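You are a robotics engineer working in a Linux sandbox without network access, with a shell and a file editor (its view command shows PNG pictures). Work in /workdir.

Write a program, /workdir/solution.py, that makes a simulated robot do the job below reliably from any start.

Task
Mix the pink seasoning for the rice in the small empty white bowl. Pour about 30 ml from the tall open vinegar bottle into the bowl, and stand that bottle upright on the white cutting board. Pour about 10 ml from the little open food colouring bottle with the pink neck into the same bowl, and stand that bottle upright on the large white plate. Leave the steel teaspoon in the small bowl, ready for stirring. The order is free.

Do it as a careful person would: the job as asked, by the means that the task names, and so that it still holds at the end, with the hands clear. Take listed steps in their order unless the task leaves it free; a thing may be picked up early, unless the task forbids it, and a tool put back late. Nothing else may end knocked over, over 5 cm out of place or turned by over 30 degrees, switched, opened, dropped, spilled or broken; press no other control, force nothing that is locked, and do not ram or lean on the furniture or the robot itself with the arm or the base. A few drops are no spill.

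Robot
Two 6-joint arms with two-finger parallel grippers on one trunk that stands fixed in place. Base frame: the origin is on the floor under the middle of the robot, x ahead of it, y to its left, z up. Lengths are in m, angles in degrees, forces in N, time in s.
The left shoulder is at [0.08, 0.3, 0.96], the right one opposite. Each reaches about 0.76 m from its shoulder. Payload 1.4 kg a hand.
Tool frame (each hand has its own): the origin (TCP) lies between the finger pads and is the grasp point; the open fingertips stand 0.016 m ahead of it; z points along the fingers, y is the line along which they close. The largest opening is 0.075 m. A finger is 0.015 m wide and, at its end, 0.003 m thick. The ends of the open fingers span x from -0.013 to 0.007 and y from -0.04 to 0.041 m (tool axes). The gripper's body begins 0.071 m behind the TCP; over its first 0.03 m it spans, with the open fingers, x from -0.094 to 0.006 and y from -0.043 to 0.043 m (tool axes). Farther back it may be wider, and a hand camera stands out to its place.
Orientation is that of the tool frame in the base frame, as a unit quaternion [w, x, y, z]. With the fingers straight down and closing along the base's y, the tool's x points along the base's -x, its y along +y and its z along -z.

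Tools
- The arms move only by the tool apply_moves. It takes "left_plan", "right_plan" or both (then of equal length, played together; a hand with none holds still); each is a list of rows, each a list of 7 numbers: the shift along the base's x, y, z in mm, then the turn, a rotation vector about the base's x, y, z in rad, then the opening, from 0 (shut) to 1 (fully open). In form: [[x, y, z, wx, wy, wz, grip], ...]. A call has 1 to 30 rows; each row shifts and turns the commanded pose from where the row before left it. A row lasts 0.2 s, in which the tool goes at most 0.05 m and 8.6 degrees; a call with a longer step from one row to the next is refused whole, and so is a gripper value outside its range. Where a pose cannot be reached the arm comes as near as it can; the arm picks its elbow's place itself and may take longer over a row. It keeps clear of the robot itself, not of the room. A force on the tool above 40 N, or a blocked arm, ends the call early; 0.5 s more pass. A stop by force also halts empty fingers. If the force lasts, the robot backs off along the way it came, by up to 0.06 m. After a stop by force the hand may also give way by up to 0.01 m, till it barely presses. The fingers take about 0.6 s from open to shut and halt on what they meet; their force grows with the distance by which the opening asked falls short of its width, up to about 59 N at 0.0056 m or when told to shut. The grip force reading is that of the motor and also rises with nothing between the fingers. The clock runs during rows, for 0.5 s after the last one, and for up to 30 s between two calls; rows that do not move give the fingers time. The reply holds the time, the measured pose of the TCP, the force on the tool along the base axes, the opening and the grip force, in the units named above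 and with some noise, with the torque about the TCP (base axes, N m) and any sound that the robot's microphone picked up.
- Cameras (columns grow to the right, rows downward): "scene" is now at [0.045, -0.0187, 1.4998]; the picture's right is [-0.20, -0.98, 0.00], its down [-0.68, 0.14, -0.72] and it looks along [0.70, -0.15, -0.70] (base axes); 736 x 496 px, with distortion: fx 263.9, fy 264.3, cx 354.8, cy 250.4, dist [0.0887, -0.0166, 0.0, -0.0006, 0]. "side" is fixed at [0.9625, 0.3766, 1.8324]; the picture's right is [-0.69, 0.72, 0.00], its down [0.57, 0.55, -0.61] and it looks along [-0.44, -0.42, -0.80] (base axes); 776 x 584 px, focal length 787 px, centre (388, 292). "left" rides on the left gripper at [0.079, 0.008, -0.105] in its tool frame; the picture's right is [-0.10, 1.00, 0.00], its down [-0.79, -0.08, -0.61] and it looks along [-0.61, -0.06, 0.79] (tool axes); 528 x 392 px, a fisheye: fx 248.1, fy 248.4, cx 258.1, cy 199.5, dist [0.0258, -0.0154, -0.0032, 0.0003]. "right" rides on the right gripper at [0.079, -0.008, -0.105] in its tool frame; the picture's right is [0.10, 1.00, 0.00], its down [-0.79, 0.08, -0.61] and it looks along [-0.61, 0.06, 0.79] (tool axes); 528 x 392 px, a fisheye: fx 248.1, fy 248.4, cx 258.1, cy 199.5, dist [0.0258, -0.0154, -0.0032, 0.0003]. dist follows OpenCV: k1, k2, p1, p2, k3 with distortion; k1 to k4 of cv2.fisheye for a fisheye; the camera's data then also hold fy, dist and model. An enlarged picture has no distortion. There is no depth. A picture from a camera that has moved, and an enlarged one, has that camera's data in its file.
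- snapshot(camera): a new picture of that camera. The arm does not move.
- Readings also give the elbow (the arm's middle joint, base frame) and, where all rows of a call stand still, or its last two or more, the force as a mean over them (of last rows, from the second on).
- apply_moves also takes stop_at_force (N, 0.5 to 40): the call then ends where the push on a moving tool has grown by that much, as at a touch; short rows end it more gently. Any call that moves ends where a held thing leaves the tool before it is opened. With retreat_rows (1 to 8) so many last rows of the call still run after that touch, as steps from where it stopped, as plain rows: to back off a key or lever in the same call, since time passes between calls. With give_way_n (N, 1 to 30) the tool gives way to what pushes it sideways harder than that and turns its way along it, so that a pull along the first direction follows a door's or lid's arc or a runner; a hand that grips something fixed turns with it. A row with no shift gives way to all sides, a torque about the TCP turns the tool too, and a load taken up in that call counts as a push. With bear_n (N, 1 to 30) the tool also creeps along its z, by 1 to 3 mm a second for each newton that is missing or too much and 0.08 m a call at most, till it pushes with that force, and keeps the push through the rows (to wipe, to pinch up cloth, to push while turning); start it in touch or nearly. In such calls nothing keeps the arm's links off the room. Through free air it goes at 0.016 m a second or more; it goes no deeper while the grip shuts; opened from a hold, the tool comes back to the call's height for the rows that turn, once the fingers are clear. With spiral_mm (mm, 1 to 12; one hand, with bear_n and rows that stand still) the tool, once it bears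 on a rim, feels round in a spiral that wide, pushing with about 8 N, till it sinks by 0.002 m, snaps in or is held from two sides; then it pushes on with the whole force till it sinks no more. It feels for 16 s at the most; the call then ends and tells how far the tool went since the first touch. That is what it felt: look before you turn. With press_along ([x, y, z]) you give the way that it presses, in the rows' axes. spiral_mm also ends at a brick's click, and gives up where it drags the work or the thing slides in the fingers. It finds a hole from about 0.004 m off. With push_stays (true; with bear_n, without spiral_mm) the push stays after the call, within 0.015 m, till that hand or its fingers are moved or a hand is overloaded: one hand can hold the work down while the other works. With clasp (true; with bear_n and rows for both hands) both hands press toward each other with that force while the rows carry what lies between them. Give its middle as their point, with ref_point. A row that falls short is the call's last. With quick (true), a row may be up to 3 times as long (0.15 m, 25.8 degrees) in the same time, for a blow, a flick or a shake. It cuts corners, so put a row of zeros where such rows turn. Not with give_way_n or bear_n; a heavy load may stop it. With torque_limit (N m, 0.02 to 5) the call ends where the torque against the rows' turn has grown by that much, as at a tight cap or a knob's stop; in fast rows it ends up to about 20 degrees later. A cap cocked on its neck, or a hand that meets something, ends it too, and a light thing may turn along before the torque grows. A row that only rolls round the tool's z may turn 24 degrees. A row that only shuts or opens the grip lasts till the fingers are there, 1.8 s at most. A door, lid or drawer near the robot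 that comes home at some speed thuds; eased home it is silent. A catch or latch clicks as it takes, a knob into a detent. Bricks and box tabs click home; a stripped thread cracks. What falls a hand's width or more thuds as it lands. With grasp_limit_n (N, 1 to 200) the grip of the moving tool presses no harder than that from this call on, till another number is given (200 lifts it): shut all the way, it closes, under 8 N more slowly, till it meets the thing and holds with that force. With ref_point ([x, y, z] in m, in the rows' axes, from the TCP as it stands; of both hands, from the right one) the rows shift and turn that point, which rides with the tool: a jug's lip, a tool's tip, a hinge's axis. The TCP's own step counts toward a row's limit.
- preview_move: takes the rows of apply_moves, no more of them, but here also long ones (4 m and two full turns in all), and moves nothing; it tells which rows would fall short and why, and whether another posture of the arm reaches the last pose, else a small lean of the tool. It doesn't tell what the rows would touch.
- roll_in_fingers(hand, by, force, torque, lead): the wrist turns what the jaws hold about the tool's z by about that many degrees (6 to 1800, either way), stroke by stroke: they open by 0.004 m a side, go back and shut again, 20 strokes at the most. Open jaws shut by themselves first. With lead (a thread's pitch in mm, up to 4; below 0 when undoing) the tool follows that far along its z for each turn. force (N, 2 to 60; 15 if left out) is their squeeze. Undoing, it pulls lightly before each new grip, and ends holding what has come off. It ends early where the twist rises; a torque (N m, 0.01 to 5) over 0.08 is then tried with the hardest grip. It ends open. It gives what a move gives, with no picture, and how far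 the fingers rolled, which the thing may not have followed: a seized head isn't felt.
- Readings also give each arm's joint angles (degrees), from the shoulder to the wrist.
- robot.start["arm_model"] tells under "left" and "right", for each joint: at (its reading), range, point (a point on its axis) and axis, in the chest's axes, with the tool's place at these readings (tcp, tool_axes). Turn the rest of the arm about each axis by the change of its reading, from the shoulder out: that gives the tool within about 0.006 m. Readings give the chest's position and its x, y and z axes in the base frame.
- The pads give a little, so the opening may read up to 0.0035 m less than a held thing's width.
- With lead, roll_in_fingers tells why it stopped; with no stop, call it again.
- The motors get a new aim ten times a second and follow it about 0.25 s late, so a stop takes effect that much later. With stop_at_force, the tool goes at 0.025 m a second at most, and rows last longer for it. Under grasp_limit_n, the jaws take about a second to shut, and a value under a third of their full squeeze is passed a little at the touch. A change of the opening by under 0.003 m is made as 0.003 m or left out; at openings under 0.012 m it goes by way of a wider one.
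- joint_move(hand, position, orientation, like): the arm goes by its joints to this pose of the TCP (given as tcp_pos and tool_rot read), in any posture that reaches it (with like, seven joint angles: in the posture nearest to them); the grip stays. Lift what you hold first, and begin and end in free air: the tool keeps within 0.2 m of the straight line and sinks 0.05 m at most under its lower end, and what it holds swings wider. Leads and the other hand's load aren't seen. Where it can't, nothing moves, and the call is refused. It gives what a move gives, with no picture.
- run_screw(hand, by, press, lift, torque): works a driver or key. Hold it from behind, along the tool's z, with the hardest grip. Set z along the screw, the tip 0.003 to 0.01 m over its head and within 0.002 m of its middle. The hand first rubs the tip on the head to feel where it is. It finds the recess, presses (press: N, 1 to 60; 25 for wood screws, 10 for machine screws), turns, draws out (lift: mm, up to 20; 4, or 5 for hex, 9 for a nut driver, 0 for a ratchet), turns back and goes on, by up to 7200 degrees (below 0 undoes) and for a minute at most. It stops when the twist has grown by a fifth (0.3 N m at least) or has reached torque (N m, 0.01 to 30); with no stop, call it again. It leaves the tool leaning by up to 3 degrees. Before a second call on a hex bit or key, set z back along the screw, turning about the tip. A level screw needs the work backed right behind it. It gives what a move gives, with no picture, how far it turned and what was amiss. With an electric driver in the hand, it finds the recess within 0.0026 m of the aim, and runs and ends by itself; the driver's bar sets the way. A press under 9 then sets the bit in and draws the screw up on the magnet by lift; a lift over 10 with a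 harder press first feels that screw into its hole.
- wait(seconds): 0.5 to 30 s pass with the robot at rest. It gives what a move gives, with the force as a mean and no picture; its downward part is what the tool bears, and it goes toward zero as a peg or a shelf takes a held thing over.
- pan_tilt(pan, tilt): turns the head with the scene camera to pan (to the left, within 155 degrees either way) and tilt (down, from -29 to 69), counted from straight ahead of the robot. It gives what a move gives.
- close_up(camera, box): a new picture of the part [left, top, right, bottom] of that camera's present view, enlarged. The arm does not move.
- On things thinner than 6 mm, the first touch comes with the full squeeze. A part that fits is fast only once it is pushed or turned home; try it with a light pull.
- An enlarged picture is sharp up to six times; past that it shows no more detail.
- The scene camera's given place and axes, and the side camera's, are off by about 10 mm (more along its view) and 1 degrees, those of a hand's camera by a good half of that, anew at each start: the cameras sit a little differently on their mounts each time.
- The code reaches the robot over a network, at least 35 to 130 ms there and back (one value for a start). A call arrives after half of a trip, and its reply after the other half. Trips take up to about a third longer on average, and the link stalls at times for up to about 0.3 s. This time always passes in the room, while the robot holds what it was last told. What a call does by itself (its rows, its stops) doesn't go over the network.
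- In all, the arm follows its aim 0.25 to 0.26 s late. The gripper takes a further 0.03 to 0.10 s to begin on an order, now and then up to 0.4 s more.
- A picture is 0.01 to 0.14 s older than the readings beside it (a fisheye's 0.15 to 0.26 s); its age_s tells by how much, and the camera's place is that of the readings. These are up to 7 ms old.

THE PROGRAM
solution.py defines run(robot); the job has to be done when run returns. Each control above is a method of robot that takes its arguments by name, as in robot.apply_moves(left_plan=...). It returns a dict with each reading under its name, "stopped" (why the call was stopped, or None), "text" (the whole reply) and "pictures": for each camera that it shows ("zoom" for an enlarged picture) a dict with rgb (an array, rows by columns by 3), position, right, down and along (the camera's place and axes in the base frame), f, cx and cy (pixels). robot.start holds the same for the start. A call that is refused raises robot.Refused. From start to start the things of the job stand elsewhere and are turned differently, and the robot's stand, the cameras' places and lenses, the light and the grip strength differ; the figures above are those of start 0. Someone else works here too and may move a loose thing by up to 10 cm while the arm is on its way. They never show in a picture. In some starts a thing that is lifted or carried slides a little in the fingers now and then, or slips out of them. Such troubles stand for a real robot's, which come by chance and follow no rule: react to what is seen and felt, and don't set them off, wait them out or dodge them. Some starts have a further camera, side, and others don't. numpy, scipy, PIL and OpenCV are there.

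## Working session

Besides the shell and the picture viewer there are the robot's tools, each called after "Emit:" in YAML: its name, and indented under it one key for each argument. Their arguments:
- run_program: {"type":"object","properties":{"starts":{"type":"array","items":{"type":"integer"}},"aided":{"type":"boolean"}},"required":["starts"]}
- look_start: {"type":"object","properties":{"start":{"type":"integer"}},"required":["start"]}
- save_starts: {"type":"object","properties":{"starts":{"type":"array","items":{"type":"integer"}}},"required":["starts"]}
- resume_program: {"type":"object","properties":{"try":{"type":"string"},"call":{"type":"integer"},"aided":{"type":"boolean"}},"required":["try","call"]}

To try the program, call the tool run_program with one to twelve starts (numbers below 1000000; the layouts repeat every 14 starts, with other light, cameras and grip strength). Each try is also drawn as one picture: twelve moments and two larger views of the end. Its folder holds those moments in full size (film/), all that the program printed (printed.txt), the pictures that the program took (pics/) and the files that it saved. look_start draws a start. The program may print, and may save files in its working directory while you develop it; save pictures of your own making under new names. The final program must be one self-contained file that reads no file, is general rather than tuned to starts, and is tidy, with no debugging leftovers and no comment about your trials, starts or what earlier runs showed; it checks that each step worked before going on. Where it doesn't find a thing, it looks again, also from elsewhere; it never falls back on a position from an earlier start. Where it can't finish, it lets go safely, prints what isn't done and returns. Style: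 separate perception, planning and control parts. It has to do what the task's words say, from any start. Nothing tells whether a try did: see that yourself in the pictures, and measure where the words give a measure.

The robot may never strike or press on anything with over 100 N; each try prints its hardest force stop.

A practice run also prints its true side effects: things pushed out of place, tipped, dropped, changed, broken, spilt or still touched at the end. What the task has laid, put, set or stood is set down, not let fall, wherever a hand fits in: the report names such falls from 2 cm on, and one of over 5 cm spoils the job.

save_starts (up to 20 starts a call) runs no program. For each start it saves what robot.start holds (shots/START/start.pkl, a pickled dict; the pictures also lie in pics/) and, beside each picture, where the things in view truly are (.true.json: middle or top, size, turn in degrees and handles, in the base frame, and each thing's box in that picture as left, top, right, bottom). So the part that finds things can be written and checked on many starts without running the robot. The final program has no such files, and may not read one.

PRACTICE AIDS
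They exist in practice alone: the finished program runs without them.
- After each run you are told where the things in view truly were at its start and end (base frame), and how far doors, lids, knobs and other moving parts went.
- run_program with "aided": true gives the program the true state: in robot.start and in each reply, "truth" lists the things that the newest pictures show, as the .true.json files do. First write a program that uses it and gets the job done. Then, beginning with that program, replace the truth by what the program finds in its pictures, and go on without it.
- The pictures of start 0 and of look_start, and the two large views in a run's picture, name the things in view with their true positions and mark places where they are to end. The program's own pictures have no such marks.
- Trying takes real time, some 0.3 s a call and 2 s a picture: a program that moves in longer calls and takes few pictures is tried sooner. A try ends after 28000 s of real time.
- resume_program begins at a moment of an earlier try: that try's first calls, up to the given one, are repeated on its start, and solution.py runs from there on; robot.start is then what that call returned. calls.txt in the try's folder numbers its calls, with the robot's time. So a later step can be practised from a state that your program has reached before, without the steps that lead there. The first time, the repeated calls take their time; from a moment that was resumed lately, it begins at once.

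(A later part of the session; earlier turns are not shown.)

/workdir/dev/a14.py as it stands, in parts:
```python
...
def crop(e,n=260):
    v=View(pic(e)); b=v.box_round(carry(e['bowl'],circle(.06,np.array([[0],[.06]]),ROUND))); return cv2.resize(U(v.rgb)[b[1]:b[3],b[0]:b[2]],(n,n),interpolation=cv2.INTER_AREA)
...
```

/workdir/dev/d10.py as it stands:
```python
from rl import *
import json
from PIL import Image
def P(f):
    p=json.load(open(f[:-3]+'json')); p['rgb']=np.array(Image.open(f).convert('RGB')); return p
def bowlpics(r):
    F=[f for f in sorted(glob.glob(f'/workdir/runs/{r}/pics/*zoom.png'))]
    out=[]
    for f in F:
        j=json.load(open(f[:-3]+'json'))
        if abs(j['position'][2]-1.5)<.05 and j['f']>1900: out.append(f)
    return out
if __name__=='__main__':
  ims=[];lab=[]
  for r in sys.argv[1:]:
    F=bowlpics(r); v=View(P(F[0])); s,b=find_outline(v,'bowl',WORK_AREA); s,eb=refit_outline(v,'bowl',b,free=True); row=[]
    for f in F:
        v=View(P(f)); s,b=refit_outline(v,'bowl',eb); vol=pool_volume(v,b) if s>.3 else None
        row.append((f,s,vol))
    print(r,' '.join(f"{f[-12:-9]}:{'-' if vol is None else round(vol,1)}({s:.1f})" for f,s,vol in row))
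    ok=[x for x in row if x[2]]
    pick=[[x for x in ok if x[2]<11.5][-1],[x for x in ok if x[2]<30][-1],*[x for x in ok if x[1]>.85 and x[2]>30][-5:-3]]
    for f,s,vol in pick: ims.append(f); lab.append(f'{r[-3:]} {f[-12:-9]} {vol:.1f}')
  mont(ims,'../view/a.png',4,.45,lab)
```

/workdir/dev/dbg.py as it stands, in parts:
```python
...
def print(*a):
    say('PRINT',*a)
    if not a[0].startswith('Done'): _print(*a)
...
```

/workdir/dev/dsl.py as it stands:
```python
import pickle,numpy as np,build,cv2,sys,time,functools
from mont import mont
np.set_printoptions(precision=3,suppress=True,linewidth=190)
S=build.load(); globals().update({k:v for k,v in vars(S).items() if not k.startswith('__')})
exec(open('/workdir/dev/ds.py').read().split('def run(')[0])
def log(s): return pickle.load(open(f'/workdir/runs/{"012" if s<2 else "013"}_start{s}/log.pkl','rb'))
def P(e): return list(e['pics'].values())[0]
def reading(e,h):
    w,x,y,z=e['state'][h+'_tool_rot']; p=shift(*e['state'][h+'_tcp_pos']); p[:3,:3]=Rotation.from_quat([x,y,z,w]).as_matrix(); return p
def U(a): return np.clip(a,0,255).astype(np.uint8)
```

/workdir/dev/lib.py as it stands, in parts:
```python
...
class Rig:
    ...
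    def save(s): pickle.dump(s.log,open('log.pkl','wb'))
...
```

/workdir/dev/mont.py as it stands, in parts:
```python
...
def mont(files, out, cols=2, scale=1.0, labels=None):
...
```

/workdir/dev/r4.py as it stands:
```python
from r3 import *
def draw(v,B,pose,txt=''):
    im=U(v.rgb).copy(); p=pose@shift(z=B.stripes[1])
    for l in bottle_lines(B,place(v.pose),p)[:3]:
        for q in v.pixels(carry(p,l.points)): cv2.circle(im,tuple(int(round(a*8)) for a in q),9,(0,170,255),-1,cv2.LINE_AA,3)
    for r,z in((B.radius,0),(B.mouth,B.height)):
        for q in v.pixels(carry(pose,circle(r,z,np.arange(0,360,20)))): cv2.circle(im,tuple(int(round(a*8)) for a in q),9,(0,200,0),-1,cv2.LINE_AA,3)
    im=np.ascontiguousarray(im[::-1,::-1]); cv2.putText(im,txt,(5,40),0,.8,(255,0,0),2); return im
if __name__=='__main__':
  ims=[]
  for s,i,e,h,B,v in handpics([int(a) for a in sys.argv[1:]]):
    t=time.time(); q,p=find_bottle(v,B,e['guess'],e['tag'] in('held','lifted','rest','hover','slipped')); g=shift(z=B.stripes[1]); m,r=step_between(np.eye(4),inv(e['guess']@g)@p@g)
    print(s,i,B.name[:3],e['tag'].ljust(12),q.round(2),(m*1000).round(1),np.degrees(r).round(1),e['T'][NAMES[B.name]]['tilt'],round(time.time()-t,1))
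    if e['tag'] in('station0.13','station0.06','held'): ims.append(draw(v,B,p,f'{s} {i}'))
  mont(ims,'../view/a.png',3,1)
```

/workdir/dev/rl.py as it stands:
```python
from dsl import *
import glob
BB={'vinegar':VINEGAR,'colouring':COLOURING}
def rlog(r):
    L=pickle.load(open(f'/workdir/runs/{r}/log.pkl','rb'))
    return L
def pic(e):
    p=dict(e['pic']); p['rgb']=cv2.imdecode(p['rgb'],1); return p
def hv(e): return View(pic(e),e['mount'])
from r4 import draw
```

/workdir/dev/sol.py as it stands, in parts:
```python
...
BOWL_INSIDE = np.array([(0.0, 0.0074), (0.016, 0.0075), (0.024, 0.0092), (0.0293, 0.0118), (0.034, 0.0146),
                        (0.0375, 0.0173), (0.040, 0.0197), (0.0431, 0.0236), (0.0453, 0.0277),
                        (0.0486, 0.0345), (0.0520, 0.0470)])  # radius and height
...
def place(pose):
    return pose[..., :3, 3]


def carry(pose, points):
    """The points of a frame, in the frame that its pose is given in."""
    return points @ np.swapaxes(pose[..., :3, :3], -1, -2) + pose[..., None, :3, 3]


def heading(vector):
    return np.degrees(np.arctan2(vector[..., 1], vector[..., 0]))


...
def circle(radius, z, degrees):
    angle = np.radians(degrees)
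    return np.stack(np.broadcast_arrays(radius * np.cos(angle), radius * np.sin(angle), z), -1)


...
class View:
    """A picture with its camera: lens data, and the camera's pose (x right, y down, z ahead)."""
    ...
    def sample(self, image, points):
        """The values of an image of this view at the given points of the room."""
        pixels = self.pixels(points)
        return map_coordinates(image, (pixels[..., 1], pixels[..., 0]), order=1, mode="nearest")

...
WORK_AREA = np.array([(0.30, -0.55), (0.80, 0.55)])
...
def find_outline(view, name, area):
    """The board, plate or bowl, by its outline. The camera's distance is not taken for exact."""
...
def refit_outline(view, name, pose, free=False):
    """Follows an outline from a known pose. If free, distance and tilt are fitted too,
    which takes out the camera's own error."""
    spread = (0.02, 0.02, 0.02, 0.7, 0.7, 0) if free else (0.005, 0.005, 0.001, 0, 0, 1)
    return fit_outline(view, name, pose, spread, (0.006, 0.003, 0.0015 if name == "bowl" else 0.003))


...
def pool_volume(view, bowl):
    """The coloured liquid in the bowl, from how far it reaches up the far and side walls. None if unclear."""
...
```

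```bash
cd /workdir/dev && time (for s in 225 226 239 240 241 242 243 244 245 246 247 248; do python3 d10.py 034_start$s 2>&1 | tail -1 & done; wait) | sed 's/([01]\.[0-9])//g' ; nproc; ls ../runs/*/dbg.txt | wc -l
```

```text
034_start240 029:0.0 031:0.0 060:0.0 063:0.0 070:0.0 075:0.0 080:3.4 082:3.4 087:2.6 092:7.9 094:7.9 099:9.5 101:9.5 121:9.2 122:9.1 125:9.2 127:9.2 129:9.2 152:9.1 155:9.2 162:8.1 164:9.2 169:7.8 171:9.3 176:10.8 178:10.6 182:20.8 185:20.9 189:30.5 191:30.6 196:36.7 198:37.3 219:37.4 220:37.4 223:37.4 251:37.2 260:38.6
034_start225 029:0.0 031:0.0 061:0.0 065:0.0 073:0.0 078:0.0 083:4.2 085:4.3 091:8.4 093:8.5 098:8.8 103:9.8 105:9.8 125:9.6 126:9.6 129:9.6 131:9.6 133:9.7 158:9.6 160:9.8 167:8.6 169:9.7 174:8.5 176:9.7 181:9.1 185:8.9 190:9.0 194:10.1 197:10.2 201:17.6 203:17.6 208:26.0 210:25.8 214:0.0 217:37.4 244:36.4 245:36.6 248:36.9 280:36.8 289:38.9
034_start246 029:0.0 031:0.0 061:0.0 064:0.0 071:0.0 076:0.0 081:3.8 083:3.8 089:7.8 091:7.8 096:9.0 098:9.0 103:9.7 124:9.5 125:9.4 128:9.5 130:9.5 132:9.5 156:9.4 159:9.7 166:9.7 171:9.7 175:9.7 180:9.7 184:9.7 189:9.7 193:9.7 198:8.8 202:15.8 204:15.7 209:23.8 211:23.9 216:29.4 218:28.9 222:39.7 225:39.5 243:39.8 244:39.6 247:39.7 276:39.7 285:1.8
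034_start226 029:0.0 031:0.0 055:0.0 058:0.0 065:0.0 070:0.0 075:3.6 077:3.7 082:8.0 084:8.0 090:5.7 092:8.3 097:9.4 099:9.4 122:9.1 124:9.1 127:9.1 128:9.1 130:9.1 154:9.1 157:9.2 164:7.9 166:9.2 170:9.2 175:9.2 179:9.9 184:17.2 186:17.4 191:27.6 193:27.6 197:37.5 199:38.0 223:37.6 225:37.7 228:37.6 254:37.7 263:39.0
034_start247 029:0.0 031:0.0 055:- 059:0.0 067:0.0 072:0.0 077:3.7 079:3.6 084:7.6 086:7.6 091:8.9 093:8.9 098:9.3 117:9.2 118:9.3 121:9.3 123:9.3 125:9.3 149:9.2 151:9.2 158:9.2 163:8.1 165:9.2 170:8.1 172:9.2 176:10.9 179:11.0 183:17.2 185:17.3 190:27.8 192:28.1 196:35.6 199:35.6 203:35.9 208:45.2 210:45.4 234:45.8 235:46.1 238:45.9 270:45.7 280:43.5
034_start243 029:0.0 031:0.0 059:0.0 062:0.0 069:0.0 074:0.0 079:3.0 081:2.9 086:4.1 088:4.1 093:8.5 095:8.6 100:8.9 105:10.1 107:10.1 130:10.2 131:10.2 134:10.2 136:10.3 138:10.2 160:10.2 163:10.2 170:10.2 174:9.4 179:10.2 183:10.3 188:10.2 192:9.9 197:17.5 199:18.3 203:26.8 206:27.9 210:33.7 212:34.2 217:36.3 219:37.4 223:41.5 226:41.6 243:41.3 244:41.4 247:41.5 276:41.6 284:45.5
034_start239 029:0.0 031:0.0 055:0.0 059:0.0 067:0.0 072:0.0 077:4.3 079:4.4 084:8.8 086:8.8 091:9.5 111:9.4 113:9.5 116:9.3 117:9.4 120:9.4 145:9.4 147:9.4 154:9.3 159:9.5 163:9.4 168:9.4 172:8.1 175:9.4 179:8.0 181:9.5 186:9.5 190:9.9 195:17.7 197:17.9 201:26.4 204:25.6 208:45.3 210:45.5 233:45.1 234:45.2 237:44.8 268:45.4 277:45.9
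034_start245 029:0.0 031:0.0 057:0.0 061:0.0 069:0.0 074:0.0 079:0.0 084:0.0 089:4.0 091:4.2 096:8.0 098:8.1 103:8.4 108:16.0 110:9.5 134:9.5 136:9.6 139:9.5 140:9.8 142:9.7 168:9.6 170:9.7 177:9.6 182:9.7 186:9.7 191:9.7 195:9.6 200:9.8 204:9.7 209:10.7 213:19.6 215:19.6 220:27.1 222:27.0 226:37.3 228:36.9 233:39.2 235:37.6 250:39.4 252:39.2 254:39.2 303:39.0 304:39.4 307:39.5 339:38.8 347:-
034_start242 029:0.0 031:0.0 056:0.0 059:0.0 066:0.0 071:0.0 076:0.0 081:4.1 083:4.2 088:8.7 090:8.7 095:8.2 100:10.2 102:10.1 123:9.9 124:10.0 127:9.9 129:10.0 131:10.0 153:9.9 156:10.0 163:10.0 167:8.8 169:10.0 174:8.9 176:10.1 181:12.3 183:12.5 187:20.2 189:20.6 194:29.3 196:29.1 200:36.8 203:35.9 207:37.5 209:39.0 227:39.3 228:39.1 231:39.4 256:39.0 287:38.7 297:40.7
034_start241 029:0.0 031:0.0 046:0.0 048:0.0 073:- 079:0.0 081:0.0 082:0.0 086:0.0 094:0.0 099:0.0 104:0.0 109:1.8 111:1.8 116:1.8 121:4.6 123:4.7 128:9.5 130:9.5 148:9.4 150:9.4 153:9.4 154:9.4 156:9.4 182:9.4 185:9.4 191:9.5 196:9.5 200:7.9 202:9.5 207:9.5 211:10.4 216:19.2 218:19.3 222:0.0 224:20.5 229:27.4 231:28.6 235:36.4 237:36.7 242:36.2 244:37.5 262:37.9 263:37.7 266:37.8 297:37.7 326:37.8 335:38.4
034_start244 029:0.0 031:0.0 059:0.0 062:0.0 070:0.0 075:0.0 080:3.6 082:3.8 088:7.6 090:7.6 096:7.9 101:9.4 103:9.4 123:9.0 124:9.1 127:9.1 129:8.9 131:9.1 159:9.1 161:9.3 183:9.3 185:9.4 192:7.3 194:9.3 199:7.7 201:9.2 205:9.3 210:9.3 214:7.6 216:9.1 221:12.4 223:12.7 227:21.7 230:22.3 234:33.9 236:33.3 241:36.4 243:36.9 247:36.4 249:37.4 254:37.3 258:45.5 260:43.1 277:45.5 279:46.4 281:45.7 284:46.3 314:46.1 343:46.4 351:47.2
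034_start248 029:0.0 031:0.0 046:0.0 048:0.0 088:0.0 090:0.0 116:0.0 120:0.0 127:0.0 132:0.0 136:- 139:0.0 143:4.4 146:4.5 150:9.0 153:9.0 157:10.1 160:9.9 179:9.8 180:9.8 183:10.0 184:9.9 187:9.8 210:10.1 213:9.9 220:9.3 224:9.9 229:10.0 233:10.2 238:12.6 240:12.3 244:16.1 246:16.3 251:26.3 253:26.6 257:37.2 259:37.3 264:38.9 280:38.4 281:38.1 318:37.2 320:37.0 322:37.2 325:37.1 359:37.5 369:41.4
2
82
real	0m15.283s
user	0m28.311s
sys	0m0.942s
```

```bash
cd /workdir && for f in $(ls runs/*/dbg.txt | tail -42); do echo -n "$(basename $(dirname $f)) "; python3 - "$f" <<'E'
import sys,re
L=open(sys.argv[1]).read().split('\n')
out=[];last=None;isv=False
for l in L:
    if 'find_bottle' in l: isv=' vin ' in l
    m=re.search(r'trim tilt aim ([\d.]+) read ([\d.]+)',l)
    if m: last=(float(m[1]),float(m[2]))
    m=re.search(r'advance (-?[\d.]+) next',l)
    if m and isv: out.append((*last,float(m[1])))
    if 'check_hold True' in l and isv and out: out.append('slip')
k=next((i for i,o in enumerate(out) if o!='slip' and o[2]>.6),0)
print(' '.join(o if o=='slip' else f'{o[0]:.2f}/{o[1]:.2f}:{o[2]:.1f}' for o in out[max(k-1,0):]))
E
done
```

```text
025_start39 89.73/88.14:0.5 91.02/89.13:8.0 91.58/90.01:17.2 91.96/90.28:27.5 91.54/90.07:30.6 slip slip
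025_start41 85.87/83.76:0.3 87.19/85.49:2.1 88.32/86.32:3.7 89.49/87.59:13.6 89.80/87.92:23.7 89.42/87.40:27.0 89.70/88.12:31.6 slip
027_start200 87.27/85.31:0.5 88.43/86.58:7.2 89.08/87.37:9.8 slip 89.44/87.86:20.1 89.42/87.71:19.9 slip 89.75/87.94:28.9 slip
027_start201 87.19/86.12:0.0 88.51/87.42:7.9 89.03/87.67:14.3 89.70/88.84:26.0 89.14/87.81:27.9 89.57/88.41:32.6 slip slip slip slip slip
027_start202 84.64/82.91:-0.7 85.96/84.27:3.9 86.82/85.19:11.9 87.32/85.38:18.4 87.85/86.10:29.2 slip
027_start203 91.22/89.88:0.0 92.54/91.34:8.3 93.02/91.83:16.7 93.50/92.09:25.0 93.27/92.11:29.5 slip
027_start204 87.89/86.57:0.3 89.21/87.82:1.2 90.44/89.11:12.7 90.60/89.36:17.7 slip 90.65/89.34:29.5 slip slip
027_start205 85.96/84.66:-0.0 87.28/85.87:3.0 88.28/87.04:13.9 88.50/87.22:21.4 88.63/87.34:27.6 88.61/87.27:30.9 slip slip slip slip slip slip
027_start206 slip 87.88/86.45:4.9 88.72/87.32:12.7 89.24/87.87:19.9 89.55/88.33:32.7
027_start207 92.53/90.96:-0.4 93.85/92.19:3.2 94.81/93.05:10.8 95.36/93.73:17.6 slip 95.25/93.30:31.8
027_start208 85.96/84.08:-0.3 87.19/85.25:5.4 87.93/86.44:16.9 88.09/86.37:24.9 87.89/86.37:28.9
027_start209 87.26/87.23:-0.1 88.57/88.54:8.0 89.08/89.43:18.1 89.27/88.98:22.4 slip 88.92/88.94:23.1 slip 85.36/86.32:22.1 86.17/86.91:22.0 slip 82.79/78.92:22.3 83.52/79.36:22.9 84.19/80.24:22.3 84.98/80.92:21.7 85.84/81.57:23.0 86.41/82.29:23.1 87.12/83.18:21.8 slip 87.26/83.65:22.8 87.91/84.22:23.4 88.52/84.55:22.4 slip 88.61/85.16:22.0 89.43/86.10:22.2 90.22/86.88:23.3 90.79/87.46:30.6 slip slip
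027_start210 85.96/84.59:-0.4 87.28/85.89:6.7 87.88/86.42:14.5 88.41/86.91:24.0 88.06/86.53:28.5
027_start211 87.28/85.99:-0.2 88.52/87.07:5.3 89.29/87.98:12.8 slip 89.14/87.97:13.0 90.44/89.23:16.4 91.42/89.97:28.5
028_start212 
028_start213 
028_start214 
028_start215 
028_start216 
028_start217 
028_start218 
028_start219 
028_start220 
028_start221 
028_start222 
028_start223 
029_start220 87.26/85.77:0.0 88.58/87.16:4.6 slip 88.73/86.97:6.1 89.91/88.27:16.2 slip 89.39/87.76:17.2 slip 89.72/88.16:22.1 89.92/88.72:29.8 slip
030_start212 85.18/83.75:0.6 86.45/84.91:8.9 86.93/85.32:18.7 86.93/85.53:27.7 86.55/85.06:27.5 87.07/85.51:28.6 slip slip slip slip slip
030_start213 slip 87.01/85.98:1.1 slip 87.54/86.42:1.6 slip 88.11/86.96:11.9 88.38/87.15:18.3 slip 88.07/86.96:17.5 slip 88.46/87.44:27.0 slip 87.34/86.06:27.9 slip slip slip slip
030_start214 84.63/82.85:-0.8 85.95/84.39:1.5 87.05/85.19:4.4 slip 87.37/85.65:12.3 87.89/86.13:20.8 87.83/86.27:27.8 87.65/86.06:30.8
030_start215 86.57/86.11:0.3 87.88/87.53:1.1 slip 88.41/88.01:4.4 89.40/89.40:12.4 89.92/89.63:18.2 90.36/90.10:29.5 slip slip slip
030_start216 87.72/86.47:0.5 89.00/87.65:9.0 89.46/88.18:17.1 89.78/88.58:27.3 slip 88.57/87.28:27.3 slip 88.40/87.09:27.1 slip 88.23/87.02:26.2 88.75/87.44:27.2 slip 88.49/87.26:27.3 89.00/87.63:27.1 89.53/88.19:26.3 90.06/88.59:29.8
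030_start217 89.90/88.29:0.1 91.22/89.54:0.7 92.49/90.80:10.8 92.78/90.80:16.6 93.37/91.54:26.7 92.87/90.78:27.4 93.33/91.76:32.4 slip slip
030_start218 85.95/84.07:0.3 87.27/85.46:1.2 slip 87.80/86.38:2.1 slip 88.32/86.08:10.0 slip 88.15/86.13:9.6 slip 88.77/86.96:20.9 slip 87.72/85.85:21.1 88.48/86.86:20.6 89.31/87.50:21.9 89.89/88.06:25.0 90.11/88.15:27.3 90.40/88.35:30.0 slip slip slip slip
030_start219 85.96/84.83:-1.1 87.28/86.27:4.3 88.05/86.90:12.4 88.54/87.40:20.2 88.61/87.40:27.8 88.38/87.20:30.2
030_start221 89.91/88.76:0.4 91.19/89.94:9.5 91.59/90.18:17.6 91.86/90.65:25.0 91.64/90.62:31.7
030_start222 85.96/84.66:-0.1 87.27/85.94:4.0 88.17/86.70:12.5 88.64/87.36:23.7 88.05/86.56:26.0 88.34/86.85:29.5
030_start223 87.88/86.12:0.1 89.20/87.84:0.7 90.46/88.86:8.0 91.04/89.63:18.7 90.95/89.42:30.2 slip
030_start224 87.27/85.16:0.1 88.59/86.85:0.7 89.85/87.79:7.6 90.47/88.83:17.5 90.56/88.88:24.8 90.36/88.44:27.8 90.58/88.87:31.6
031_start217 88.25/86.86:0.2 89.56/88.12:2.3 slip 89.97/88.69:2.2 slip 90.59/89.43:4.5 91.68/90.31:13.7 92.07/90.89:25.5 91.40/90.05:25.7 91.90/90.88:32.3 slip
032_start219 85.96/84.38:0.0 87.27/85.55:0.7 88.52/86.82:7.9 89.11/87.69:17.6 89.22/87.47:25.3 88.97/87.20:27.5 89.27/87.64:31.2 slip
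032_start222 
```

```bash
cd /workdir && grep -n "def pool\b\|def pool(\|def pool_volume\|def pool_covered" -A42 dev/parts/20_perception.py | head -150; sed -n 150,215p runs/034_start239/calls.txt | tr '\n' ';'
```

```text
348:def pool_covered(view, bowl):
349-    """The part of the dark pool's middle in which something bright is seen."""
350-    level, green = 0.02, view.rgb[..., 1]
351-    x, y = grid(*[np.arange(-0.032, 0.0321, 0.001)] * 2)
352-    points = place(shift(x, y, level))[np.hypot(x, y) < 0.032]
353-    eye = carry(inv(bowl), place(view.pose)[None])[0]
354-    at_rim = points + (eye - points) * (BOWL_RIM - level) / (eye[2] - level)
355-    in_sight = points[norm(at_rim[:, :2], axis=-1) < BOWL_RADIUS - 0.008]
356-    wall = np.median(view.sample(green, carry(bowl, circle(*BOWL_INSIDE[-1], ROUND))))
357-    return (view.sample(green, carry(bowl, in_sight)) > 0.45 * wall).mean()
358-
359-
360-def volume_up_to(level):
361-    z = np.linspace(BOWL_INSIDE[0, 1], level, 400)
362-    return 1e6 * np.pi * (np.interp(z[1:], *BOWL_INSIDE.T[::-1]) ** 2 * np.diff(z)).sum()
363-
364-
365:def pool_volume(view, bowl):
366-    """The coloured liquid in the bowl, from how far it reaches up the far and side walls. None if unclear."""
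367-    angles = heading(place(bowl) - place(view.pose)) + np.arange(-110, 111, 4)
368-    radii = np.arange(0.008, BOWL_INSIDE[-1, 0], 0.0001)
369-    walls = circle(radii, np.interp(radii, *BOWL_INSIDE.T), angles[:, None])
370-    green = gaussian_filter1d(view.sample(view.rgb[..., 1], carry(bowl, walls)), 2, axis=1)
371-    profile = np.median(green, 0) / np.percentile(green, 85)
372-    if profile[:40].mean() > 0.5:
373-        return 0.0
374-    near = np.abs(radii - radii[np.argmax(profile > 0.5)]) < 0.004
375-    shores = []
376-    for line in green[:, near]:
377-        steepest = (line[10:] - line[:-10]).argmax() + 5
378-        darkest = line[:steepest].argmin()
379-        dry = line[steepest:steepest + 30].max()
380-        shores.append(radii[near][darkest + np.argmax(line[darkest:] > 0.9 * line[darkest] + 0.1 * dry)])
381-    across = circle(1, 0, angles)[:, :2]
382-
383-    def misses(values):
384-        return np.median(shores) + 0.01 * values[0] + 0.0005 * across @ values[1:] - shores
385-
386-    values = robust_fit(misses, np.zeros(3), 0.001, 0.0015)
387-    if profile.max() < 0.5 or (np.abs(misses(values)) < 0.001).mean() < 0.4:
388-        return None
389-    return volume_up_to(np.interp(np.median(shores) + 0.01 * values[0], *BOWL_INSIDE.T) + DARK_FROM)
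390-
391-
392-# ---- the things, as a hand camera sees them; poses are in the tool frame ----
393-
394-def fingertips(views):
395-    """Pixels of both fingertips in each of two pictures that differ only in the opening."""
396-    first, second = (blurred(brightness(view), 1) for view in views)
397-    change = first - second - np.median(first - second)
398-    tips = []
399-    for darker in (-change, change):
400-        mask = (darker > 0.3 * np.percentile(darker, 98)).astype(np.uint8)
401-        mask = cv2.morphologyEx(mask, cv2.MORPH_OPEN, np.ones((3, 3), np.uint8))
402-        _, labels, stats, _ = cv2.connectedComponentsWithStats(mask)
403-        parts = sorted((top, k) for k, (_, top, _, _, size) in enumerate(stats) if k and size > mask.size / 300)
404-        tips += sorted((np.nonzero(labels[top:top + 5] == k)[1].mean(), top) for top, k in parts[:2])
405-    return np.array(tips, float)
406-
407-
--
591:    def pool(self):
592-        """How much liquid is in the bowl, which has been seen in full view and must not have moved."""
593-        view = self.view_of("bowl")
594-        seen, bowl = refit_outline(view, "bowl", self.exact_bowl)
595-        if seen < 0.3 or apart(bowl, self.exact_bowl) > 0.005:
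596-            raise Setback("the bowl is not seen where it was")
597-        return pool_volume(view, bowl)
598-
599-    def spoon_in_bowl(self):
600-        view = self.bowl_in_full_view()
601-        return pool_covered(view, self.exact_bowl) > 0.04
602-
603-
604-class HandCamera:
605-    """The camera on an arm's hand."""
606-
607-    def __init__(self, link, arm):
608-        self.link, self.arm = link, arm
609-        picture = link.snapshot(arm.hand)
610-        self.wide = View(picture, inv(arm.reading()) @ View.given_pose(picture))
611-
612-    def look(self, points=None):
613-        """A view in the tool frame: enlarged round the points, if they fill only a part of it."""
614-        box = None if points is None else self.wide.box_round(points)
615-        if box is None or box[3] - box[1] > 290:
616-            return View(self.link.snapshot(self.arm.hand), self.wide.pose)
617-        return View(self.link.close_up(self.arm.hand, box), self.wide.pose)
618-
619-    def look_at_fingertips(self):
620-        return self.look(place(shift(*grid((-0.03, 0.03), (-0.065, 0.065), (-0.01, 0.03)))))
621-
622-    def calibrate(self, views, widths):
623-        mount = camera_mount(views, widths, self.wide.pose)
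624-        self.wide.pose = self.wide.pose if mount is None else mount
625-        return mount is not None
626-
627-    def room_view(self, points=None):
628-        """A view in the base frame, and where the fingers are in it."""
629-        view = self.look(None if points is None else carry(inv(self.arm.pose()), points))
630-        return View(view.picture, self.arm.pose() @ view.pose), fingers_in(view, self.arm.width())
631-
632-    def bottle(self, bottle, expected, held, margin=0.02):
633-        """The bottle's pose in the tool frame."""
150 238.3 s apply_moves;151 238.3 s close_up;152 240.4 s wait;153 240.5 s close_up;154 240.6 s snapshot;155 245.7 s apply_moves;156 248.3 s apply_moves;157 248.3 s close_up;158 248.4 s snapshot;159 253.6 s apply_moves;160 256.4 s apply_moves;161 256.5 s close_up;162 256.6 s snapshot;163 261.7 s apply_moves;164 264.5 s apply_moves;165 264.6 s close_up;166 266.7 s wait;167 266.8 s close_up;168 266.9 s snapshot;169 272.3 s apply_moves;170 275.1 s apply_moves;171 275.1 s close_up;172 277.2 s wait;173 277.3 s close_up;174 277.4 s snapshot;175 282.5 s apply_moves;176 285.3 s apply_moves;177 285.3 s close_up;178 287.4 s wait;179 287.5 s close_up;180 287.6 s snapshot;181 294.3 s apply_moves;182 295.3 s apply_moves;183 295.3 s close_up;184 295.4 s snapshot;185 300.1 s apply_moves;186 301.1 s apply_moves;187 302.0 s apply_moves;188 302.1 s close_up;189 302.2 s snapshot;190 304.7 s apply_moves;191 305.8 s apply_moves;192 306.8 s apply_moves;193 309.0 s apply_moves;194 309.0 s snapshot;195 310.7 s apply_moves;196 312.9 s apply_moves;197 317.4 s apply_moves;198 317.4 s close_up;199 317.5 s close_up;200 322.5 s close_up;201 322.6 s close_up;202 322.7 s close_up;203 322.7 s close_up;204 327.5 s close_up;205 327.6 s close_up;206 327.7 s close_up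;207 334.3 s apply_moves;208 338.1 s apply_moves;209 338.9 s apply_moves;210 339.9 s apply_moves;211 340.9 s apply_moves;212 340.9 s close_up;213 342.8 s apply_moves;214 343.7 s apply_moves;215 345.7 s apply_moves;
```

```bash
cd /workdir/dev && cat rl.py | head -40; ls ../runs/034_start239/pics | sed -n '380,425p' | tr '\n' ' '; python3 - <<'E'
from rl import *
r='/workdir/runs/034_start239/pics/'
F=sorted(glob.glob(r+'*.png'))
sel=[f for f in F if 195<=int(f.split('/')[-1][:3])<=211 and ('zoom' in f or int(f.split('/')[-1][:3]) in (198,205,206,211))]
print(sel)
mont(sel[:12],'../view/a.png',4,.5,[s.split('/')[-1] for s in sel[:12]])
E
```

```text
from dsl import *
import glob
BB={'vinegar':VINEGAR,'colouring':COLOURING}
def rlog(r):
    L=pickle.load(open(f'/workdir/runs/{r}/log.pkl','rb'))
    return L
def pic(e):
    p=dict(e['pic']); p['rgb']=cv2.imdecode(p['rgb'],1); return p
def hv(e): return View(pic(e),e['mount'])
from r4 import draw
['/workdir/runs/034_start239/pics/195_zoom.png', '/workdir/runs/034_start239/pics/197_zoom.png', '/workdir/runs/034_start239/pics/198_right.png', '/workdir/runs/034_start239/pics/201_zoom.png', '/workdir/runs/034_start239/pics/204_zoom.png', '/workdir/runs/034_start239/pics/205_right.png', '/workdir/runs/034_start239/pics/208_zoom.png', '/workdir/runs/034_start239/pics/210_zoom.png', '/workdir/runs/034_start239/pics/211_right.png']
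```

View /workdir/view/a.png

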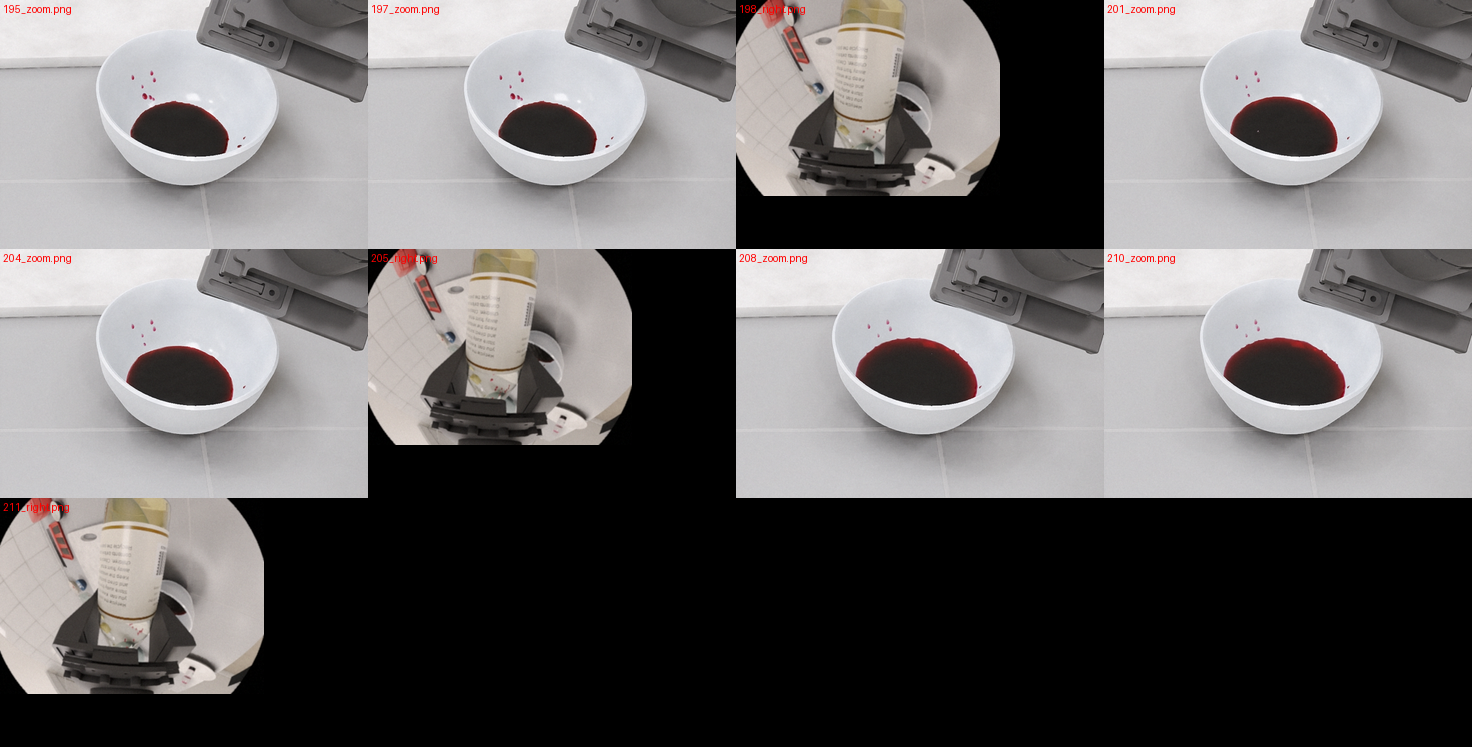

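```bash
cd /workdir/dev && cat > e1.py <<'E'
import sys,re,glob,numpy as np
from scipy.optimize import least_squares
def segs(pat):
    S=[]
    for f in sorted(glob.glob(f'/workdir/runs/{pat}/dbg.txt')):
        L=open(f).read().split('\n'); isv=False; cur=[]; prev=0
        for l in L:
            if 'find_bottle' in l: isv=' vin ' in l
            m=re.search(r'trim tilt aim ([\d.]+) read ([\d.]+)',l)
            if m: last=(float(m[1]),float(m[2]))
            m=re.search(r'advance (-?[\d.]+) next',l)
            if m and isv: cur.append((*last,prev,float(m[1])-prev)); prev=float(m[1])
            if ('check_hold True' in l or ' pour ' in l) and isv:
                if cur: S.append((f.split('/')[-2],np.array(cur)))
                cur=[]
        if cur: S.append((f.split('/')[-2],np.array(cur)))
    return [(n,s) for n,s in S if (s[:,3]>1.5).sum()>=3]
if __name__=='__main__':
  S=segs('02[0-9]*')+segs('03*')
  print(len(S),sum(len(s) for n,s in S))
  for mix in (0,.25,.5,.75,1):
    def model(p,s,t0):
        th=s[:,0]*(1-mix)+s[:,1]*mix
        h=np.maximum(th-t0-s[:,2]/p[0],0)
        return p[1]*h**p[2]
    def res(p): return np.concatenate([model(p,s,p[3+i])-s[:,3] for i,(n,s) in enumerate(S)])
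    t0=[(s[:,0]*(1-mix)+s[:,1]*mix)[np.argmax(s[:,3]>1.5)]-.8 for n,s in S]
    r=least_squares(res,[20,6,1.2,*t0],loss='soft_l1')
    e=res(r.x); act=np.concatenate([s[:,3] for n,s in S])>1
    print(mix,r.x[:3].round(2),e[act].std().round(2),np.abs(e[act]).max().round(1))
  for i,(n,s) in enumerate(S):
    k=max(np.argmax(s[:,3]>1)-1,0)
    print(n,' '.join(f'{a-r.x[3+i]-p/r.x[0]:.2f}>{g:.1f}({m:.1f})' for (c,a,p,g),m in list(zip(s,model(r.x,s,r.x[3+i])))[k:]))
  print(np.concatenate([(s[:,0]-s[:,1])-(s[:,0]-s[:,1]).mean() for n,s in S]).std())
E
python3 e1.py
```

```text
44 345
0 [21.68  7.57  0.91] 1.18 4.4
0.25 [21.54  6.79  1.06] 1.13 5.1
0.5 [21.26  6.71  1.06] 1.08 5.4
0.75 [20.96  7.19  0.94] 1.09 5.4
1 [20.77  7.34  0.86] 1.13 5.5
020_start20 -0.26>-0.1(0.0) 1.07>6.3(7.8) 1.00>7.7(7.4) 1.53>11.1(10.6) 0.53>4.3(4.2)
020_start21 -0.52>-0.6(0.0) 0.82>5.2(6.2) 1.65>11.4(11.3) 1.17>8.6(8.4) 0.49>4.4(4.0)
020_start22 -0.37>-0.5(0.0) 1.08>7.3(7.9) 1.12>7.7(8.1) 1.58>11.2(10.9) 0.30>3.2(2.6)
020_start23 -0.12>0.2(0.0) 0.77>6.5(5.8) 1.63>9.8(11.2) 1.65>11.5(11.3)
020_start28 -0.14>1.0(0.0) 1.18>8.5(8.5) 1.66>9.4(11.4) 1.49>12.0(10.4)
020_start29 -1.14>0.0(0.0) 0.53>5.9(4.2) 1.21>8.0(8.7) 1.44>10.1(10.0) 0.61>4.3(4.8)
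020_start30 0.73>4.0(5.6) 1.38>10.6(9.7) 1.65>11.6(11.3)
020_start31 -0.59>-0.9(0.0) 0.73>6.4(5.6) 1.25>7.7(8.9) 1.20>7.2(8.6) 1.27>11.2(9.0)
024_start133 -0.20>0.1(0.0) 1.29>9.0(9.2) 0.93>7.6(6.9) 1.27>7.3(9.0) 0.62>5.3(4.9)
024_start138 -0.23>0.7(0.0) 0.94>7.0(7.0) 1.01>7.4(7.4) 1.60>12.6(11.0) 0.01>-0.1(0.2) 0.56>4.1(4.4)
024_start32 -2.25>1.2(0.0) -0.73>-0.8(0.0) 0.31>3.3(2.7) 1.37>8.7(9.6) 1.21>8.9(8.7) 0.74>6.6(5.6) 0.72>3.9(5.5)
024_start33 -0.32>0.2(0.0) 0.82>7.1(6.2) 1.11>7.5(8.0) 1.51>11.2(10.5) 0.62>3.7(4.8)
024_start34 0.43>3.5(3.6) 1.20>6.7(8.6) 0.99>10.1(7.3)
024_start36 -0.44>-0.2(0.0) 0.95>6.9(7.0) 1.36>10.1(9.6) 1.01>7.3(7.4) 0.61>4.5(4.8)
024_start37 0.64>4.7(5.0) 1.28>9.5(9.1) 1.07>6.5(7.8) 1.05>8.7(7.6)
024_start39 0.42>3.3(3.5) 1.40>9.9(9.8) 1.08>6.4(7.8) 0.50>5.6(4.0)
024_start41 -0.33>0.0(0.0) 1.36>8.9(9.5) 1.19>9.2(8.5) 1.46>10.1(10.1)
024_start44 -0.36>0.6(0.0) 0.92>7.6(6.8) 1.41>9.9(9.9) 1.01>6.7(7.4) 0.82>6.1(6.2)
024_start45 -0.25>0.3(0.0) 0.77>6.5(5.9) 1.30>7.9(9.2) 1.44>10.1(10.1) 0.37>3.3(3.1)
025_start33 -0.28>0.0(0.0) 0.81>6.9(6.1) 1.17>8.3(8.4) 1.56>11.5(10.8) 0.10>0.7(1.0) 0.69>4.5(5.4)
025_start39 -0.07>0.3(0.0) 0.90>7.5(6.7) 1.42>9.2(9.9) 1.25>10.3(8.9) 0.54>3.1(4.3)
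025_start41 -2.24>0.0(0.0) -0.51>1.8(0.0) 0.23>1.6(2.1) 1.43>9.9(10.0) 1.28>10.1(9.1) 0.27>3.3(2.4) 0.84>4.6(6.3)
027_start201 -0.28>0.0(0.0) 1.02>7.9(7.5) 0.89>6.4(6.6) 1.75>11.7(11.9) 0.16>1.9(1.5) 0.67>4.7(5.2)
027_start202 -0.90>-0.9(0.0) 0.50>4.6(4.1) 1.20>8.0(8.6) 1.01>6.5(7.4) 1.41>10.8(9.9)
027_start203 -0.36>-0.2(0.0) 1.11>8.3(8.0) 1.20>8.4(8.6) 1.05>8.3(7.7) 0.67>4.5(5.2)
027_start205 -0.83>0.0(0.0) 0.38>3.0(3.2) 1.40>10.9(9.8) 1.06>7.5(7.7) 0.82>6.2(6.2) 0.45>3.3(3.7)
027_start206 0.54>4.9(4.3) 1.18>7.8(8.5) 1.35>7.2(9.5) 1.47>12.8(10.2)
027_start207 -0.93>-0.5(0.0) 0.33>3.6(2.8) 1.01>7.6(7.4) 1.33>6.8(9.4)
027_start208 -0.40>0.8(0.0) 0.73>5.7(5.6) 1.65>11.5(11.3) 1.02>8.0(7.5) 0.64>4.0(5.0)
027_start209 -0.31>-0.2(0.0) 1.01>8.1(7.4) 1.51>10.1(10.5) 0.57>4.3(4.5)
027_start210 -0.32>-0.5(0.0) 1.01>7.1(7.4) 1.19>7.8(8.5) 1.31>9.5(9.3) 0.47>4.5(3.8)
030_start212 0.04>0.5(0.4) 1.17>8.3(8.4) 1.18>9.8(8.5) 0.92>9.0(6.8) 0.02>-0.2(0.2) 0.48>1.1(3.9)
030_start214 1.09>7.9(7.9) 1.19>8.5(8.5) 0.92>7.0(6.8) 0.37>3.0(3.1)
030_start215 0.19>3.3(1.8) 1.42>8.0(9.9) 1.27>5.8(9.0) 1.46>11.3(10.2)
030_start216 0.03>0.4(0.3) 1.19>8.5(8.5) 1.31>8.1(9.3) 1.32>10.2(9.3)
030_start217 0.08>0.6(0.8) 1.31>10.1(9.3) 0.83>5.8(6.2) 1.29>10.1(9.1) 0.04>0.7(0.5) 0.99>5.0(7.3)
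030_start218 -1.42>-0.5(0.0) -0.75>1.3(0.0) -0.25>3.1(0.0) -0.31>2.3(0.0) -0.22>2.7(0.0)
030_start219 -0.76>-1.1(0.0) 0.74>5.4(5.6) 1.11>8.1(8.0) 1.22>7.8(8.7) 0.84>7.6(6.3) 0.28>2.4(2.4)
030_start221 0.09>0.3(0.9) 1.25>9.1(8.9) 1.05>8.1(7.7) 1.13>7.4(8.2) 0.75>6.7(5.7)
030_start222 -0.55>0.1(0.0) 0.72>4.1(5.6) 1.29>8.5(9.1) 1.54>11.2(10.6) 0.20>2.3(1.8) 0.38>3.5(3.2)
030_start223 0.11>0.6(1.1) 1.10>7.3(8.0) 1.52>10.7(10.5) 0.80>11.5(6.0)
030_start224 -0.13>0.6(0.0) 0.78>6.9(5.9) 1.49>9.9(10.3) 1.06>7.3(7.7) 0.27>3.0(2.4) 0.56>3.8(4.4)
031_start217 0.53>2.3(4.2) 1.29>9.2(9.2) 1.43>11.8(10.0) 0.02>0.2(0.3) 0.84>6.6(6.3)
032_start219 -0.23>0.7(0.0) 1.00>7.2(7.3) 1.52>9.7(10.6) 0.84>7.7(6.3) 0.20>2.2(1.8) 0.53>3.7(4.3)
0.15453443434280967/workdir/dev/e1.py:25: RuntimeWarning: divide by zero encountered in power
  return p[1]*h**p[2]
```

```bash
cd /workdir/dev && cat > e2.py <<'E'
import re,glob,numpy as np
V=[]
for f in sorted(glob.glob('/workdir/runs/0[23]*/dbg.txt')):
    v=[float(x) for x in re.findall(r'pool_volume ([\d.]+)',open(f).read())]
    u=[]
    for x in v:
        if x>0 and all(abs(x-y)>.9 for y in u): u.append(x)
    V+=u
h,_=np.histogram(V,np.arange(0,50))
for i,c in enumerate(h): print(i,'#'*c)
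E
python3 e2.py; python3 - <<'E'
from rl import *
from PIL import Image
r='/workdir/runs/034_start244/pics/'
ims=[]
for n in (230,236,243,249,254,258,260,281):
    im=Image.open(r+f'{n}_zoom.png').convert('RGB'); w,h=im.size
    a=np.array(im)[...,1]<50
    ims.append(im)
print(ims[0].size)
out=Image.new('RGB',(4*400,2*300))
for k,im in enumerate(ims):
    w,h=im.size; c=im.crop((w//2-160,h//2-120,w//2+160,h//2+120)).resize((400,300),Image.LANCZOS); out.paste(c,(k%4*400,k//4*300))
out.save('../view/a.png')
E
```

```text
0 
1 #
2 ######
3 ###########################################
4 ##################
5 #####
6 ##
7 ########################
8 ###################################
9 ##########################################
10 #########################
11 #####
12 ##
13 #######
14 ##########
15 ######
16 ###########
17 ##########
18 #######
19 ####
20 ##
21 #########
22 #####
23 #######
24 #######
25 ########
26 #########
27 #############
28 ######
29 ###
30 ######
31 ####
32 #####
33 #########
34 ###########
35 #######
36 #############
37 ################
38 #######################
39 ##############
40 ###########
41 #########
42 ##
43 #
44 #
45 
46 
47 
48 
(736, 499)
```

View /workdir/view/a.png

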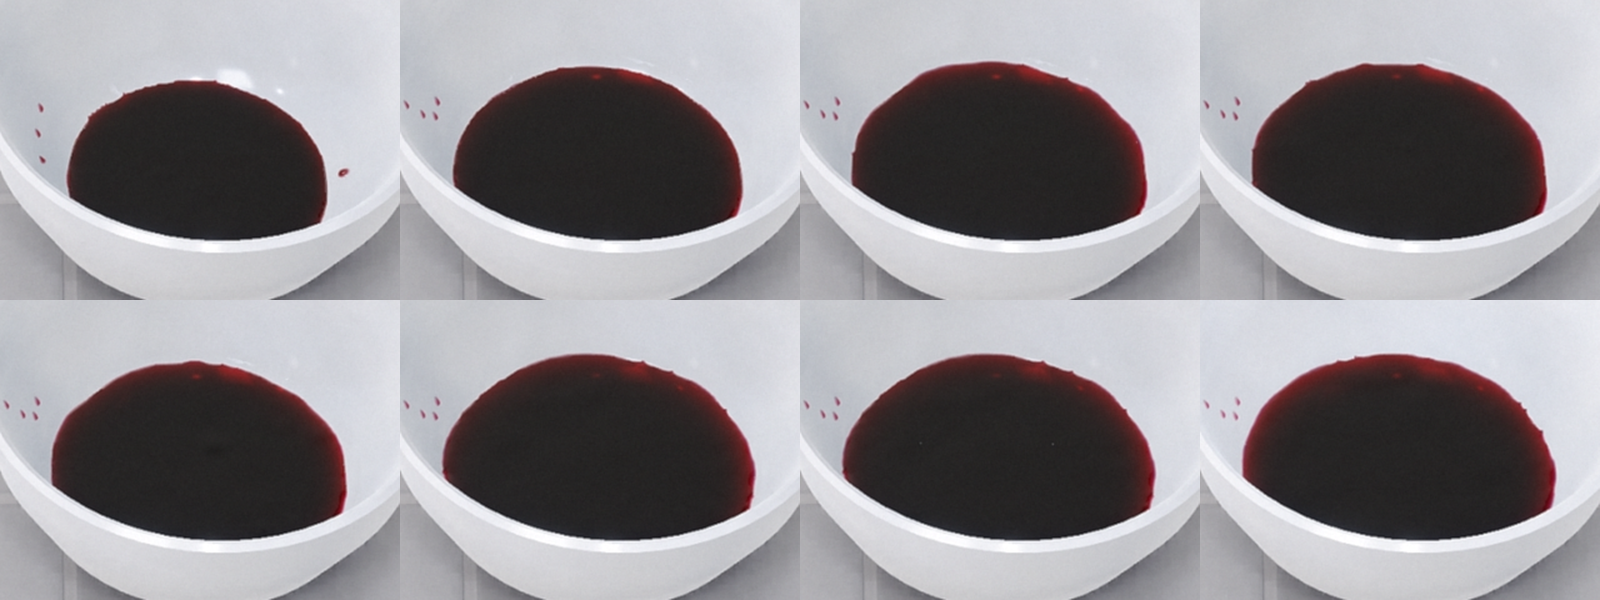

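```bash
cd /workdir/dev && cat > e3.py <<'E'
from d10 import *
def unroll(v,bowl):
    angles = heading(place(bowl) - place(v.pose)) + np.arange(-125, 126, 1)
    z=np.arange(0.010,0.027,0.0001); radii=np.interp(z,*BOWL_INSIDE.T[::-1])
    walls = circle(radii, z, angles[:, None])
    return np.stack([v.sample(v.rgb[...,c], carry(bowl, walls)) for c in range(3)],-1).transpose(1,0,2)[::-1]
if __name__=='__main__':
  rows=[]
  for r,ns in (('034_start244',(230,236,243,249,254,258,260,281)),('034_start247',(185,192,199,203,208,210,234,238)),('034_start239',(197,201,204,208,210,233,234,237))):
    F=bowlpics(r); v=View(P(F[0])); s,b=find_outline(v,'bowl',WORK_AREA); s,eb=refit_outline(v,'bowl',b,free=True); row=[]
    for n in ns:
        v=View(P(f'/workdir/runs/{r}/pics/{n}_zoom.png')); s,b=refit_outline(v,'bowl',eb)
        u=np.ascontiguousarray(unroll(v,b).astype(np.uint8)); 
        for z in (.015,.0175,.02,.0225): u[int((.027-z)/.0001),::4]=(0,255,0)
        cv2.putText(u,f'{n} {pool_volume(v,b):.1f}',(5,160),0,.5,(255,255,0),1); row.append(np.pad(u,((2,2),(2,2),(0,0))))
    rows+= [np.concatenate(row[:4],1),np.concatenate(row[4:],1)]
  Image.fromarray(np.concatenate(rows,0)).save('../view/a.png')
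E
python3 e3.py
```

```text
(no output)
```

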